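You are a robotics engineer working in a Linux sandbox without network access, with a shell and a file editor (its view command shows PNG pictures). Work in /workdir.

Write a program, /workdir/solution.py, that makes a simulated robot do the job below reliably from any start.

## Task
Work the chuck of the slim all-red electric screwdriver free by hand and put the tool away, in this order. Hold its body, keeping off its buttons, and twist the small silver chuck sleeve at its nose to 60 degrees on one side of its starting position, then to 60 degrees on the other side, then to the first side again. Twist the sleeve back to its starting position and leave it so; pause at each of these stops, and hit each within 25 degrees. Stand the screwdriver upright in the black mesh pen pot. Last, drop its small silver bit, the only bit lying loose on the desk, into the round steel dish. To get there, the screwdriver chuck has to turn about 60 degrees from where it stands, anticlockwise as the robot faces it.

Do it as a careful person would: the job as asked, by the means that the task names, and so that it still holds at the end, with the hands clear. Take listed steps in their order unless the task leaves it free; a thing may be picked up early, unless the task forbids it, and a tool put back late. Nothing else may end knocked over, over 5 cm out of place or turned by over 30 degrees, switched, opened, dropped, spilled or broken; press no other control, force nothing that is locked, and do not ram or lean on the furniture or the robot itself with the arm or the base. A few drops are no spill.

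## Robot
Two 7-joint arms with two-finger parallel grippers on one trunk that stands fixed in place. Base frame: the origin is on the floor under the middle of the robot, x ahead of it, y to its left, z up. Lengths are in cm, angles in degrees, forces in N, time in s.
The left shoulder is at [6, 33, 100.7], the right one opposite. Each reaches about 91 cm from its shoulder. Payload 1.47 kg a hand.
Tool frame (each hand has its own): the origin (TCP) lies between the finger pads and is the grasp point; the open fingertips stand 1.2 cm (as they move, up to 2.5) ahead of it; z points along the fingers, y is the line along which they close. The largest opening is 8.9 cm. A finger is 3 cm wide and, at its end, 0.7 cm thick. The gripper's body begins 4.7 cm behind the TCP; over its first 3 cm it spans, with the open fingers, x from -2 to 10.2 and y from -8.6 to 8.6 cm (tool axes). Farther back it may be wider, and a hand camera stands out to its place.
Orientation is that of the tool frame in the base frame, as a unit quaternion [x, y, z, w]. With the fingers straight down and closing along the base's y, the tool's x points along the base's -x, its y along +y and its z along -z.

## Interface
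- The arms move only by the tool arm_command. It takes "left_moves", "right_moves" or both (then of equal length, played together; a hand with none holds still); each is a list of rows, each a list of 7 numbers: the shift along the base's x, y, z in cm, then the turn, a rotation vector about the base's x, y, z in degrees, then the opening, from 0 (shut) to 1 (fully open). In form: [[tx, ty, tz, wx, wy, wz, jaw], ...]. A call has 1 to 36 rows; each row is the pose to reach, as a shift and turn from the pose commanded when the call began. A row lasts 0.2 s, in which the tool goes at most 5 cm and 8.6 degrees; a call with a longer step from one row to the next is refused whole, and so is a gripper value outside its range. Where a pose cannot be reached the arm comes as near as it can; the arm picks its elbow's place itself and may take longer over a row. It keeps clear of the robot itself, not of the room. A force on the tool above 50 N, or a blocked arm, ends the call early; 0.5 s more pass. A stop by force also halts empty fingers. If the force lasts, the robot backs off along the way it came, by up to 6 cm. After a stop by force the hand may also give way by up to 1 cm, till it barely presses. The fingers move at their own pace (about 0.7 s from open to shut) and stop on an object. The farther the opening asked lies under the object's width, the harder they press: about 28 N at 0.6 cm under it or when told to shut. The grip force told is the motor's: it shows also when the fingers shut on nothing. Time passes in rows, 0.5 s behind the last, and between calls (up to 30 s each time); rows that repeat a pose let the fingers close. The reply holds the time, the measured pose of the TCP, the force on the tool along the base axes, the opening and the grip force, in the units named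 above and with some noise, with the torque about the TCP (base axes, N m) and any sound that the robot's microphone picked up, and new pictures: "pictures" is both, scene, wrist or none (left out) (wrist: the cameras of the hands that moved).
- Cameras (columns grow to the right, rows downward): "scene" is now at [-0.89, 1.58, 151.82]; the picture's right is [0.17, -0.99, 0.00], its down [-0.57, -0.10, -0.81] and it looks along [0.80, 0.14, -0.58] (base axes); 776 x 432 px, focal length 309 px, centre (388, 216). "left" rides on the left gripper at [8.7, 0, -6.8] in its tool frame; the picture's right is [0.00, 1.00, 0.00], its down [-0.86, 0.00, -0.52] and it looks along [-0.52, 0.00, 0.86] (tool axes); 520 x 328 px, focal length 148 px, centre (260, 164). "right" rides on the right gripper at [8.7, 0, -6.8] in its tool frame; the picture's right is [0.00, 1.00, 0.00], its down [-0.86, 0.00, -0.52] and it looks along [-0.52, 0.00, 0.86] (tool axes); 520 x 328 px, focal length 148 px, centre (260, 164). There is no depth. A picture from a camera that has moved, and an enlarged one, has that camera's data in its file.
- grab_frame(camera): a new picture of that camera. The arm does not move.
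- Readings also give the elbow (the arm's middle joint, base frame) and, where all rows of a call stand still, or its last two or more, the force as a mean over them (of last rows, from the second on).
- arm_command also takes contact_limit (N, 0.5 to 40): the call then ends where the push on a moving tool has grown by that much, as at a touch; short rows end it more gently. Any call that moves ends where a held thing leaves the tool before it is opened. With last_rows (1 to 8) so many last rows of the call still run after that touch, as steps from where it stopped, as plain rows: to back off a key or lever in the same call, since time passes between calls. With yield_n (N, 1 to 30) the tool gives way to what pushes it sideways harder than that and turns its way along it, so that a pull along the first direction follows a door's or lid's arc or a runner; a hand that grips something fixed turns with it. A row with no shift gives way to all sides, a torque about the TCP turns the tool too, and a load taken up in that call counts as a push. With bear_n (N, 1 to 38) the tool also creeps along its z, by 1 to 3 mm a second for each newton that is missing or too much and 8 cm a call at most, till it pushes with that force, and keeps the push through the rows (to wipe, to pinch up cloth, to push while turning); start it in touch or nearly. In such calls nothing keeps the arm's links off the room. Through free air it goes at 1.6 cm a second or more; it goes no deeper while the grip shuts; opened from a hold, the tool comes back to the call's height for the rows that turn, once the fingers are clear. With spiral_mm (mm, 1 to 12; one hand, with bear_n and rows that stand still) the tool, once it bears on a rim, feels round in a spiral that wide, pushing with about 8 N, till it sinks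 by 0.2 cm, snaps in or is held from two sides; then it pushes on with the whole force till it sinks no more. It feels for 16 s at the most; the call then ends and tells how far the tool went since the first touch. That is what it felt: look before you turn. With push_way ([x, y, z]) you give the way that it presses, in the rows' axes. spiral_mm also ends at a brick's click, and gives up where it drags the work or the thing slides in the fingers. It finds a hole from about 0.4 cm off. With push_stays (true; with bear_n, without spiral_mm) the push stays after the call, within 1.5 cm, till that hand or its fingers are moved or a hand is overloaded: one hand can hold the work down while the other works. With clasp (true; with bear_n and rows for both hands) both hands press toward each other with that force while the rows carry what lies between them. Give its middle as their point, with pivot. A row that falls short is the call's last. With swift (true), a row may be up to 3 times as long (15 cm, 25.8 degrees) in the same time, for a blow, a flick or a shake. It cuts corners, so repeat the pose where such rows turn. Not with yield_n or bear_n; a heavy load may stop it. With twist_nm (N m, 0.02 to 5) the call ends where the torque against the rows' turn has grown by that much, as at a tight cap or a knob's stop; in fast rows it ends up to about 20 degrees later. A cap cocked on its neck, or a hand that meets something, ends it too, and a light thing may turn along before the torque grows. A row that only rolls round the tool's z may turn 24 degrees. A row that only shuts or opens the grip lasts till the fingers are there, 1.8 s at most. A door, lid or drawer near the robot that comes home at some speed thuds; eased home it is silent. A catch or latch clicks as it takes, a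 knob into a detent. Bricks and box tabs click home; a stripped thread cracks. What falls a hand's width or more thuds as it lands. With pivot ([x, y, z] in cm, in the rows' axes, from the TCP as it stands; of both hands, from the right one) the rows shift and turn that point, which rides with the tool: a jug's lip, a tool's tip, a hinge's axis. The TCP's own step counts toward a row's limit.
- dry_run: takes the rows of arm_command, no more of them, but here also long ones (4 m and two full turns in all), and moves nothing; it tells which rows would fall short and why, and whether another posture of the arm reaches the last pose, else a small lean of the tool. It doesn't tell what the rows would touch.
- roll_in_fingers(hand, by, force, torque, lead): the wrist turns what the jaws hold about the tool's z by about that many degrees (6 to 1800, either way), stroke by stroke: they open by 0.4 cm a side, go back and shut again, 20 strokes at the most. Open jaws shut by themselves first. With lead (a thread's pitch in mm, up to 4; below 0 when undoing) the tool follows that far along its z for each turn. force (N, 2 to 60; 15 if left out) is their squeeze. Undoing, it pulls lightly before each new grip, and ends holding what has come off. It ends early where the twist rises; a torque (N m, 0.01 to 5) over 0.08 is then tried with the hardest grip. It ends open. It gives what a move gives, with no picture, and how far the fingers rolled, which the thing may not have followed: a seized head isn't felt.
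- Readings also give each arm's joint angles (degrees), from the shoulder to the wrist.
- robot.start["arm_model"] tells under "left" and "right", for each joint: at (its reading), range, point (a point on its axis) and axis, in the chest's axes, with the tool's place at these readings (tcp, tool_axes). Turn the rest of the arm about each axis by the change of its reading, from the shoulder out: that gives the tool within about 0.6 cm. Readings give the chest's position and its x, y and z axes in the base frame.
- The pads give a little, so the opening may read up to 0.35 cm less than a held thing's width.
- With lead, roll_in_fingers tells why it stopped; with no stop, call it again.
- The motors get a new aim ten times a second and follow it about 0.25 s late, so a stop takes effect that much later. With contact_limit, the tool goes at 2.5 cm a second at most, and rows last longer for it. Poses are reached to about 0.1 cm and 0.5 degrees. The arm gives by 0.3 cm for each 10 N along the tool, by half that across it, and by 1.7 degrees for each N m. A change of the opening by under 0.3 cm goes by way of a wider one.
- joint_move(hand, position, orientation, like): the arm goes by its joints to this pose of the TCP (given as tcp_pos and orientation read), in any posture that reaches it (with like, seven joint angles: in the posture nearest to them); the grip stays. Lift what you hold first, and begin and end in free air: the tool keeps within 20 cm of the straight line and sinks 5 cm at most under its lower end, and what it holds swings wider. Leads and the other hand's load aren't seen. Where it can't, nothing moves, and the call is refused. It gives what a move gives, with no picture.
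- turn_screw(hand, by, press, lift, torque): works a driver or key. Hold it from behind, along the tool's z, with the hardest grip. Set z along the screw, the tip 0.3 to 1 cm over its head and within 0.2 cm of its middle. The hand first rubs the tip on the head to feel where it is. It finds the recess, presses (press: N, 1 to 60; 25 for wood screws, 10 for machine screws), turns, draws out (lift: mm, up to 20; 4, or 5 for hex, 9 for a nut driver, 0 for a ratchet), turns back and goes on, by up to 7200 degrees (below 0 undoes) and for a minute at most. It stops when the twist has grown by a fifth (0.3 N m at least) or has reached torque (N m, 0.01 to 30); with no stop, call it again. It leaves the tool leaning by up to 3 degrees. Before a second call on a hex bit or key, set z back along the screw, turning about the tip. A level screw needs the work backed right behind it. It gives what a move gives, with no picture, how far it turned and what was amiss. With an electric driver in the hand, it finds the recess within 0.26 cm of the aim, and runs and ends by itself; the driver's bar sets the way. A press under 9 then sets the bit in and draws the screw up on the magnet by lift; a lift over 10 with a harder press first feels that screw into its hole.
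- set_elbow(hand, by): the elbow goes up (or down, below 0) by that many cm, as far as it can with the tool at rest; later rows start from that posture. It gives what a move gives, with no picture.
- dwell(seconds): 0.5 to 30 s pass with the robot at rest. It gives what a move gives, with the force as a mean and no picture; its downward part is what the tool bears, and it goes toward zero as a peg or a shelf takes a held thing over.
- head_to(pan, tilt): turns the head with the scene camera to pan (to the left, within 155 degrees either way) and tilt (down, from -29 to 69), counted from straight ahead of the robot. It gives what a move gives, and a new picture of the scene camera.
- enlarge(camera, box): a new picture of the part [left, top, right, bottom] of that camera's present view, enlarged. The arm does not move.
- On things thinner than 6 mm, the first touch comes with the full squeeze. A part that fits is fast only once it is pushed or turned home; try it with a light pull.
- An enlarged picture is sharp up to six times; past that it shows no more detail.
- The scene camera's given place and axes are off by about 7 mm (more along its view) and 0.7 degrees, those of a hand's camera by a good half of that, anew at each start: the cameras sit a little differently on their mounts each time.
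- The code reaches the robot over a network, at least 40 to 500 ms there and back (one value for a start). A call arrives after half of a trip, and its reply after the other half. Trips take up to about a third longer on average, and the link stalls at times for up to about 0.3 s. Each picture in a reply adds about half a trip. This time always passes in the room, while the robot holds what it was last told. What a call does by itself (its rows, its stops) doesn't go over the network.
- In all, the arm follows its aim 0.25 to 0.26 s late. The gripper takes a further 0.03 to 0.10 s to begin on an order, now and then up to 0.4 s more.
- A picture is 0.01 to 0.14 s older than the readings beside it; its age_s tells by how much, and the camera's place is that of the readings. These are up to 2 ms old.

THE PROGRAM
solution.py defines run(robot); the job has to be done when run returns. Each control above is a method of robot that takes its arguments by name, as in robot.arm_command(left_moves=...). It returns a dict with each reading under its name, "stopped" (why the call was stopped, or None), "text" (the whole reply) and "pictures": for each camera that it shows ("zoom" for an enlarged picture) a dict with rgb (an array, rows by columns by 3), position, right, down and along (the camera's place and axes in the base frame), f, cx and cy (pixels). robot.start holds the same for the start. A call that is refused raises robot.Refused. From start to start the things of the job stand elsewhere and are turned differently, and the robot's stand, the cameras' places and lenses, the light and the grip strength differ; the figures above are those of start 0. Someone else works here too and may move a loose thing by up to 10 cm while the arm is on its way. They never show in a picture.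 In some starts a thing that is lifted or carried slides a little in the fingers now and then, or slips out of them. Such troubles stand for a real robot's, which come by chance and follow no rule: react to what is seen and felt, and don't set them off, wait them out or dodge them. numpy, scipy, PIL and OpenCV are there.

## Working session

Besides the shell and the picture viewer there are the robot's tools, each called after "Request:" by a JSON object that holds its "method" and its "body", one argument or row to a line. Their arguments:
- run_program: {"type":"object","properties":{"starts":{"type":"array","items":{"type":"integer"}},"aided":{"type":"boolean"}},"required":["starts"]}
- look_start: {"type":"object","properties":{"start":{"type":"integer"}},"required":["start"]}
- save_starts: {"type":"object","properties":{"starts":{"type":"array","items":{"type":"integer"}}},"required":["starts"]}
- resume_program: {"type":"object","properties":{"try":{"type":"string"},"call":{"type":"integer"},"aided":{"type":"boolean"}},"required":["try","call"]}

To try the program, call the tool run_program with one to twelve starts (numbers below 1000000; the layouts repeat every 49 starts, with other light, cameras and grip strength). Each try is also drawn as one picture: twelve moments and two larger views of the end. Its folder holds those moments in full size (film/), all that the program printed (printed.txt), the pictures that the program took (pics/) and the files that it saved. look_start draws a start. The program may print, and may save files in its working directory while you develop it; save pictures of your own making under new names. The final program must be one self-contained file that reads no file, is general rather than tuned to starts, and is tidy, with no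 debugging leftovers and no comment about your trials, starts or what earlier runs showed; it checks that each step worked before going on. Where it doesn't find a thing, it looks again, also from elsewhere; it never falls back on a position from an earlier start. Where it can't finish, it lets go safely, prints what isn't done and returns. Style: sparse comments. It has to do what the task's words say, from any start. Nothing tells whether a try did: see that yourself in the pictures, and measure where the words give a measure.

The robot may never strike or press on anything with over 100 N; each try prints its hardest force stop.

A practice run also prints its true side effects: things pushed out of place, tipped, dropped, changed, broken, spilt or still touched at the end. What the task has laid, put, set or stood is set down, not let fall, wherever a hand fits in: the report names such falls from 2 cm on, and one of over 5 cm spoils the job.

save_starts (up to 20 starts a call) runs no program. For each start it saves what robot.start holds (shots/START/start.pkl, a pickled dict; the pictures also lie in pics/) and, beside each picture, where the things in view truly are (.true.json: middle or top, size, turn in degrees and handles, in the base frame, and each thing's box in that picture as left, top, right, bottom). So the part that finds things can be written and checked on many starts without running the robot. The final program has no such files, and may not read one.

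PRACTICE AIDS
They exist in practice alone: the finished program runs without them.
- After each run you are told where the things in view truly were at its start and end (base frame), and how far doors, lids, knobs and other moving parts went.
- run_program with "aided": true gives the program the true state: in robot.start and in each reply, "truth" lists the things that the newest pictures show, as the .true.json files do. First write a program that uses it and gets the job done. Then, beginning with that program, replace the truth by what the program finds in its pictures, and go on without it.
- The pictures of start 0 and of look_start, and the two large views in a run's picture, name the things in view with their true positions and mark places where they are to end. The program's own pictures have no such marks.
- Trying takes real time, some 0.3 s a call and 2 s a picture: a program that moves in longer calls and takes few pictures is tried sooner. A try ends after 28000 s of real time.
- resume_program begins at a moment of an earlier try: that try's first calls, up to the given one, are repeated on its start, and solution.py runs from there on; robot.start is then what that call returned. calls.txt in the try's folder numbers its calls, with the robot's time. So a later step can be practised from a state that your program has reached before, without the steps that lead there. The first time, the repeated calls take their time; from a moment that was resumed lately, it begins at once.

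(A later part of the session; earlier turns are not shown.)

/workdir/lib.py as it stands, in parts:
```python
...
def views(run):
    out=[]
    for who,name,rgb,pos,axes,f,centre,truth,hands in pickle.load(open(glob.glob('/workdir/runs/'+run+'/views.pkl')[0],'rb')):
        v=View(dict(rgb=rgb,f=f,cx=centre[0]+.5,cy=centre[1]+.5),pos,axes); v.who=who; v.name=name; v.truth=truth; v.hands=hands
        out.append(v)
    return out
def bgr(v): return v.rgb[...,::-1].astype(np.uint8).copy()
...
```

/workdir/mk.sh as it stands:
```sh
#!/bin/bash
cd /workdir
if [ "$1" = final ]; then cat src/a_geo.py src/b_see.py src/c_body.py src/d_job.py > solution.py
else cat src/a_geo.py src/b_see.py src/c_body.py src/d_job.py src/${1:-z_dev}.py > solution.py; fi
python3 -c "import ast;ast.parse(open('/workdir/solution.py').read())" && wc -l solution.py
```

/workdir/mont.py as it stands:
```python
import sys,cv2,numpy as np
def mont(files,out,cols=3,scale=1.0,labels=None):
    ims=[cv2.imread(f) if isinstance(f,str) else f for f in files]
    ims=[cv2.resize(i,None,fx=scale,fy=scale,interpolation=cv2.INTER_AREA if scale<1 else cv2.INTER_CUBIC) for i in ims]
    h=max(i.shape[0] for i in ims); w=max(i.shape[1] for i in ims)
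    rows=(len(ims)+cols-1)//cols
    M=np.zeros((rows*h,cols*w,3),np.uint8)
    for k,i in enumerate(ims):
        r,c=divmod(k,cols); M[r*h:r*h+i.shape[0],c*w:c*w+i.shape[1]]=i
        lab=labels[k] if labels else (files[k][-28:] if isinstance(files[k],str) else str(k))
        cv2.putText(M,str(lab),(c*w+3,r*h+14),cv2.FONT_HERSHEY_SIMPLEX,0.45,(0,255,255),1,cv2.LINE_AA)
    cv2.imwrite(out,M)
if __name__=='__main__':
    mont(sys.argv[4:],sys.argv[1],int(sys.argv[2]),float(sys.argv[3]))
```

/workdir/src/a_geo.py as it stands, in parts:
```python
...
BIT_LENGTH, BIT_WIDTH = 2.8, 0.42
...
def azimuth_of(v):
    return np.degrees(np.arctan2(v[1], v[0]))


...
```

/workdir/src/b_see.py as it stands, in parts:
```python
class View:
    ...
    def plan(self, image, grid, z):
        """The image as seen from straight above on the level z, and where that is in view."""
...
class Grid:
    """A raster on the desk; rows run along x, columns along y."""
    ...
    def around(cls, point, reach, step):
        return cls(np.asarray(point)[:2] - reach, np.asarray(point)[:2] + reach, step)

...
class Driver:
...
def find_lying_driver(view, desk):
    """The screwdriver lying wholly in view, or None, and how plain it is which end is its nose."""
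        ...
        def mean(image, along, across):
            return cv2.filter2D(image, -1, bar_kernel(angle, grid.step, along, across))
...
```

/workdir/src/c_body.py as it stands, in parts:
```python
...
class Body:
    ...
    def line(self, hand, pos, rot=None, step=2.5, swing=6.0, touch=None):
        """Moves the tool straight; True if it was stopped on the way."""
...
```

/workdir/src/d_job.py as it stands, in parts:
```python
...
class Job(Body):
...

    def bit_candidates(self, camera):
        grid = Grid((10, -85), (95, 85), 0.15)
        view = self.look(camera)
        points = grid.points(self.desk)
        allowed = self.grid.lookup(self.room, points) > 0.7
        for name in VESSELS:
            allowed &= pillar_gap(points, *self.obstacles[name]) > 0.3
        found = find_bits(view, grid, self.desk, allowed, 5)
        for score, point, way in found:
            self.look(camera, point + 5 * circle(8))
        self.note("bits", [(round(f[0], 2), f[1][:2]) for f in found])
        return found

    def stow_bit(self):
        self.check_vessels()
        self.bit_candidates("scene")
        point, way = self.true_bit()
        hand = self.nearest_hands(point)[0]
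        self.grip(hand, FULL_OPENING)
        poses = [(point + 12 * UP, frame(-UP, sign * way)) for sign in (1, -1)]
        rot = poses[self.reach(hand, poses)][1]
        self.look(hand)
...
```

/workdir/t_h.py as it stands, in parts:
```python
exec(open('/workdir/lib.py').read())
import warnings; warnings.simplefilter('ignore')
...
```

Request:
{"method": "resume_program", "body": {
  "try": "014_start3",
  "call": 112,
  "aided": true
}}

```text
start 3: the program ran to its end; ended at 167 s after 13 calls; force stops 0; side effects: none; picture: runs/015_start3/film.png
truly, at the start (base frame, cm): red electric screwdriver middle [54.1, -3.9, 75.9], turned -101.0 degrees; pen pot top [73.3, -12.3, 75.4], turned 7.0 degrees; dish top [66.4, 31.5, 76.4], turned -41.0 degrees; pen pot middle [73.3, -12.3, 79.9], turned 7.0 degrees; steel parts dish middle [66.4, 31.5, 77.1], turned -41.0 degrees
truly, at the end (base frame, cm): red electric screwdriver middle [73.3, -12.8, 83.6], turned -53.0 degrees; pen pot top [73.3, -13.3, 75.4], turned 8.0 degrees; fitted cross bit middle [61.5, 10.1, 77.7], turned -90.0 degrees; dish top [66.4, 31.5, 76.4], turned -41.0 degrees; steel parts dish middle [66.4, 31.5, 77.1], turned -41.0 degrees; pen pot middle [73.3, -13.3, 79.9], turned 8.0 degrees; small pocket drive middle [89.3, 9.3, 76.0], turned -77.0 degrees; black wireless mouse middle [89.9, 3.2, 77.2], turned -86.0 degrees; keyboard enter key middle [90.2, 15.9, 77.4], slid to -0.0 (shut 0.0, open 0.3); drive adapter cable middle [80.7, 33.3, 75.5]; keyboard space key middle [86.5, 29.3, 77.1], slid to -0.0 (shut 0.0, open 0.3); keyboard middle [91.3, 27.1, 76.6], turned -91.0 degrees; square desk switch middle [96.4, 8.8, 76.2], turned -85.0 degrees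; inner grey cable middle [100.4, 5.5, 75.8]; keyboard shift key middle [88.5, 40.2, 77.2], slid to -0.0 (shut 0.0, open 0.3); outer grey cable middle [101.9, 3.8, 75.8]
truly, parts that move: keyboard second shift key slides from 0 (shut) to 3 (open) mm: -0 at the start, -0 to -0 on the way, -0 at the end; keyboard enter key slides from 0 (shut) to 3 (open) mm: -0 at the start, -0 to -0 on the way, -0 at the end; keyboard backspace key slides from 0 (shut) to 3 (open) mm: -0 at the start, -0 to -0 on the way, -0 at the end; keyboard space key slides from 0 (shut) to 3 (open) mm: -0 at the start, -0 to -0 on the way, -0 at the end; mint earbud case lid turns from 0 (shut) to 125 (open) degrees: -0 at the start, -0 to -0 on the way, -0 at the end; keyboard control key slides from 0 (shut) to 3 (open) mm: -0 at the start, -0 to -0 on the way, -0 at the end; keyboard shift key slides from 0 (shut) to 3 (open) mm: -0 at the start, -0 to -0 on the way, -0 at the end
rest z 77.52 w 2.17 gf 0.0 F [0.3, 0.0, 0.3] None
[([61.6, 10.0, 75.2], -90.0)]
go 0 1.0 z 77.52 w 0.96 gf 0.0 F [-0.4, 0.9, 0.4] None
go 0 0.6 z 77.52 w 0.51 gf 0.0 F [0.6, 0.1, -0.7] None
[([61.6, 9.9, 75.2], -90.0)]
go 0 0.2 z 77.52 w 1.06 gf 0.7 F [-0.2, -1.0, -0.5] None
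[([61.6, 9.9, 75.2], -90.0)]
go 0 0 z 77.53 w 0.39 gf 8.0 F [-0.1, -0.1, 0.4] None
[([61.6, 9.9, 75.2], -90.0)]
go 0.5 0 z 78.02 w 0.39 gf 7.7 F [-0.1, -0.5, -1.1] None
[([61.6, 9.9, 75.7], -90.0)]
go 2 0 z 80.07 w 0.39 gf 7.7 F [0.4, 0.3, -0.9] None
[([61.5, 10.1, 77.7], -90.0)]
```

```bash
cd /workdir && d=$(ls -d runs/* | tail -1); python3 mont.py v/a.png 3 0.9 $(ls $d/pics/*.png | tail -6)
```

```text
(no output)
```

View /workdir/v/a.png

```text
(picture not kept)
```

```bash
cd /workdir && cat > src/x3.py <<'EOF'


def run(robot):
    def go(z, w, n=2, **k):
        return robot.arm_command(left_moves=[[0, 0, z * (i + 1) / n, 0, 0, 0, w / 8.9] for i in range(n)], **k)
    for dz, w in ((-0.1, 0), (-0.1, 0.1), (0, 0), (0, 0.1), (-0.05, 0.2), (0.03, 0.1), (0.03, 0), (0.06, 0.1), (-0.2, 0.1), (0.1, 0.1)):
        go(0.6, 1.6)
        r = go(-1.5, 1.6, 10, contact_limit=3); z0 = r["left_tcp_pos"][2]
        r = go(dz, 1.6); f1 = robot.dwell(seconds=1)["left_mean force"][2]; z1 = r["left_tcp_pos"][2]
        r = go(0, w); out = [dz, w, "z", z0, z1, "F", f1, r["left_force"][2], "w", r["left_width"], r["left_gripper_force"], bool(r["stopped"])]
        r = go(1.5, w, 3); out += ["lifted", r["left_width"], bool(r["stopped"])]
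        go(77.6 - r["left_tcp_pos"][2], w, 4); go(0, 1.6)
        print(*out)
    robot.head_to(pan=120, tilt=0)
    go(30, 1.6, 10); robot.arm_command(left_moves=[[0, 0, 0, 0, 0, 0, 0.2]], pictures="wrist")
EOF
./mk.sh x3
```

```text
1177 solution.py
```

Request:
{"method": "resume_program", "body": {
  "try": "014_start3",
  "call": 112,
  "aided": true
}}

```text
start 3: the program ran to its end; ended at 274 s after 83 calls; force stops 1, the hardest at 50 N; side effects: none; picture: runs/016_start3/film.png
truly, at the start (base frame, cm): red electric screwdriver middle [54.1, -3.9, 75.9], turned -101.0 degrees; pen pot top [73.3, -12.3, 75.4], turned 7.0 degrees; dish top [66.4, 31.5, 76.4], turned -41.0 degrees; pen pot middle [73.3, -12.3, 79.9], turned 7.0 degrees; steel parts dish middle [66.4, 31.5, 77.1], turned -41.0 degrees
truly, at the end (base frame, cm): red electric screwdriver middle [73.3, -12.8, 83.6], turned -53.0 degrees; screwdriver chuck middle [73.3, -12.8, 92.3], turned to 0.1 degrees (shut 0.0, open 360.0); dish top [66.4, 31.5, 76.4], turned -41.0 degrees; steel parts dish middle [66.4, 31.5, 77.1], turned -41.0 degrees; pen pot middle [73.3, -13.3, 79.9], turned 8.0 degrees; drive adapter cable middle [80.7, 33.3, 75.5]
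truly, parts that move: screwdriver chuck turns from 0 (shut) to 360 (open) degrees: 0.1 at the start, 0.1 to 0.1 on the way, 0.1 at the end
-0.1 0 z 77.54 77.54 F 2.49 2.6 w 0.4 26.0 False lifted 0.4 False
-0.1 0.1 z 77.51 77.51 F 2.86 2.2 w 0.41 26.2 False lifted 0.41 False
0 0 z 77.53 77.53 F 0.21 1.6 w 0.44 26.4 False lifted 0.44 False
0 0.1 z 77.52 77.52 F 0.18 4.6 w 0.0 22.9 False lifted 0.0 False
-0.05 0.2 z 77.54 77.54 F -0.03 6.0 w 0.0 0.8 True lifted 0.2 False
0.03 0.1 z 77.53 77.54 F 0.04 1.1 w 0.34 25.7 False lifted 0.34 False
0.03 0 z 77.52 77.52 F 0.26 -0.2 w 0.39 25.3 False lifted 0.39 False
0.06 0.1 z 77.54 77.65 F -0.01 4.4 w 0.0 22.1 False lifted 0.0 True
-0.2 0.1 z 77.53 77.53 F 3.6 2.6 w 0.4 26.2 False lifted 0.4 False
0.1 0.1 z 77.53 77.63 F 0.0 2.9 w 0.02 22.5 False lifted 0.02 True
```

```bash
cd /workdir && python3 - <<'EOF'
exec(open('/workdir/lib.py').read())
import re
ims=[]
for s in (2,3,4,6,47):
    V=views('014_start%d'%s); line=[l for l in open('runs/014_start%d/log.txt'%s) if ' bits ' in l][0]
    c=eval(line[line.index('['):],{'array':np.array}); print(s,[x[0] for x in c])
    H=[v for v in V if v.who[-1]=='bit_candidates'][1:]; W=[v for v in V if v.who[-1]=='stow_bit']
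    t=np.array(W[1].truth['fitted cross bit']['centre'])
    for v,p in list(zip(H,[x[1] for x in c]))+[(w,t) for w in W[:3]]:
        ims.append(v.plan(v.rgb,Grid.around(p,3,0.04),75.2)[0][::-1,::-1,::-1].astype(np.uint8).copy())
mont(ims,'v/a.png',8,1.1)
EOF
```

```text
2 [0.34, 0.28, 0.2, 0.16, 0.15]
3 [0.44, 0.17, 0.14, 0.13, 0.12]
4 [0.37, 0.2, 0.18, 0.1, 0.09]
6 [0.36, 0.2, 0.15, 0.13, 0.13]
47 [0.33, 0.18, 0.12, 0.12, 0.09]
```

View /workdir/v/a.png

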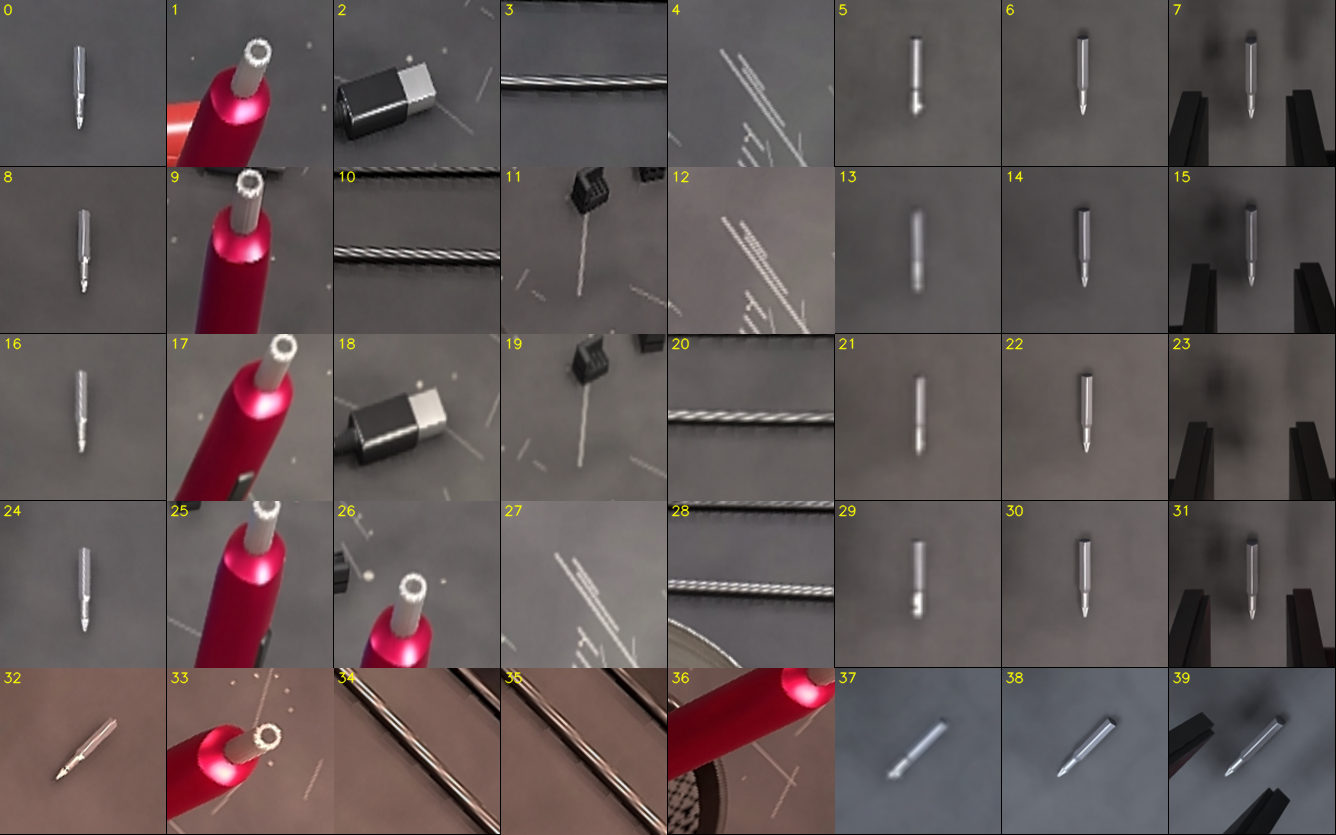

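```bash
cd /workdir && cat >> src/b_see.py <<'EOF'


def measure_bit(view, near, level, reach):
    """Middle and direction of a thing near that point with the bit's length and width, or None."""
    grid = Grid.around(near, reach + 2.6, 0.04)
    light, seen = view.plan(view.light, grid, level + BIT_WIDTH / 2)
    coarse = cv2.resize(light, None, fx=0.25, fy=0.25, interpolation=cv2.INTER_AREA)
    relief = cv2.GaussianBlur(light, (0, 0), 0.6) - cv2.resize(ndimage.median_filter(coarse, 9), light.shape[::-1])
    points, found = grid.points(level + BIT_WIDTH / 2), []
    for limit in (0.12, 0.18, 0.26):
        marked = ((relief > limit) | (relief < -1.5 * limit)) & seen
        marked = cv2.morphologyEx(marked.astype(np.uint8), cv2.MORPH_CLOSE, np.ones((5, 5), np.uint8))
        labels, count = ndimage.label(ndimage.binary_fill_holes(marked))
        for label in np.flatnonzero(np.bincount(labels.ravel())[1:] * grid.step ** 2 > 0.5) + 1:
            spot = points[labels == label]
            axes = np.linalg.svd(spot - spot.mean(0), full_matrices=False)[2]
            along, across = ((spot - spot.mean(0)) @ axes[:2].T).T
            middle = spot.mean(0) + axes[0] * (along.min() + along.max()) / 2
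            length, width = np.ptp(along), np.percentile(np.histogram(along, 8)[0], 70) * grid.step ** 2 * 8 / np.ptp(along)
            slim = np.percentile(np.abs(across), 97) < 0.42
            shiny = np.percentile(relief[labels == label], 95) > 0.25
            if slim and shiny and 2.3 < length < 3.6 and 0.3 < width < 0.72 and np.linalg.norm((middle - near)[:2]) < reach:
                found.append((abs(length - 2.9) + 3 * abs(width - 0.48), middle, axes[0], length, width))
    return min(found, key=lambda f: f[0])[1:] if found else None
EOF
cat > t_bit.py <<'EOF'
exec(open('/workdir/lib.py').read())
for s in (2,3,4,6,47):
    V=views('014_start%d'%s); line=[l for l in open('runs/014_start%d/log.txt'%s) if ' bits ' in l][0]
    c=eval(line[line.index('['):],{'array':np.array})
    H=[v for v in V if v.who[-1]=='bit_candidates'][1:]; W=[v for v in V if v.who[-1]=='stow_bit']
    t=np.array(W[1].truth['fitted cross bit']['centre']); out=[]
    for v,p in list(zip(H,[np.array([*x[1],75]) for x in c]))+[(w,t) for w in W[1:3]]:
        m=measure_bit(v,p,75,1.5); out.append('-' if m is None else '%s %.0f L%.2f W%.2f'%((m[0]-t)[:2],azimuth_of(m[1])%180,m[2],m[3]))
    print(s,' | '.join(out))
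EOF
python3 t_bit.py; sed -n 4,40p runs/014_start13/log.txt | cut -c1-120 | head -20; python3 - <<'EOF'
exec(open('/workdir/lib.py').read())
V=[v for v in views('014_start13') if v.name!='scene' and v.who[-1]=='see_driver']
for v in V[:6]:
    d,c=find_lying_driver(v,75); print(None if d is None else (d.middle,d.nose),c)
mont([bgr(v) for v in V[:6]],'v/a.png',3,0.9)
EOF
```

```text
2 [-0.58  0.58] 1 L3.04 W0.47 | - | - | - | - | [0.4  0.11] 0 L3.08 W0.46 | [0.32 0.04] 180 L3.16 W0.40
3 [-1.13 -0.81] 180 L3.08 W0.50 | - | - | - | - | [0.12 0.09] 2 L2.92 W0.52 | [0.26 0.08] 178 L3.12 W0.43
4 [ 0.25 -0.97] 1 L3.00 W0.41 | - | - | - | - | [ 0.18 -0.02] 2 L2.88 W0.49 | -
6 [-0.31  1.32] 0 L3.08 W0.41 | - | - | - | - | [0.24 0.04] 1 L2.84 W0.52 | [0.3  0.02] 176 L3.12 W0.48
47 [-0.96 -0.22] 134 L3.20 W0.52 | - | - | - | - | [ 0.21 -0.05] 135 L3.08 W0.52 | [ 0.22 -0.14] 133 L3.17 W0.44
15 t=15 DONE survey None cpu 3.25
17 t=15 see_driver scene mid [ 0.56 -0.58  0.  ]
23 t=33 see_driver right None
27 t=42 see_driver scene mid [ 0.56 -0.58  0.  ]
33 t=54 see_driver right mid [ 0.06 -0.06 -0.  ]
35 t=54 see pot right [ 0.07 -0.06]
42 t=68 see_driver right mid [-0.1   0.05  0.05]
43 t=68 see pot right None
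44 t=68 see pot scene None
51 t=81 see_driver right None
55 t=90 see_driver scene mid [ 0.56 -0.58  0.  ]
61 t=102 see_driver right None
65 t=112 see_driver scene mid [ 0.56 -0.58  0.  ]
65 t=112 Traceback (most recent call last):
  File "solution.py", line 1243, in run
    step()
    ~~~~^^
  File "solution.py", line 923, in pick_driver
    raise Setback("the screwdriver could not be taken")
<run_path>.Setback: the screwdriver could not be taken
(array([31.87, -7.48, 75.88]), array([ 0.71, -0.71,  0.  ])) 0.014013767
(array([31.82, -7.43, 75.95]), array([-0.7 ,  0.71, -0.  ])) 0.026019096
(array([31.87, -7.46, 75.97]), array([-0.71,  0.71,  0.  ])) 0.041203022
(array([31.86, -7.46, 75.9 ]), array([ 0.7 , -0.71,  0.  ])) 0.2307496
(array([31.74, -7.38, 75.91]), array([-0.71,  0.71,  0.  ])) 0.9583335
(array([31.7 , -7.35, 75.95]), array([-0.71,  0.71,  0.  ])) 0.21895075
```

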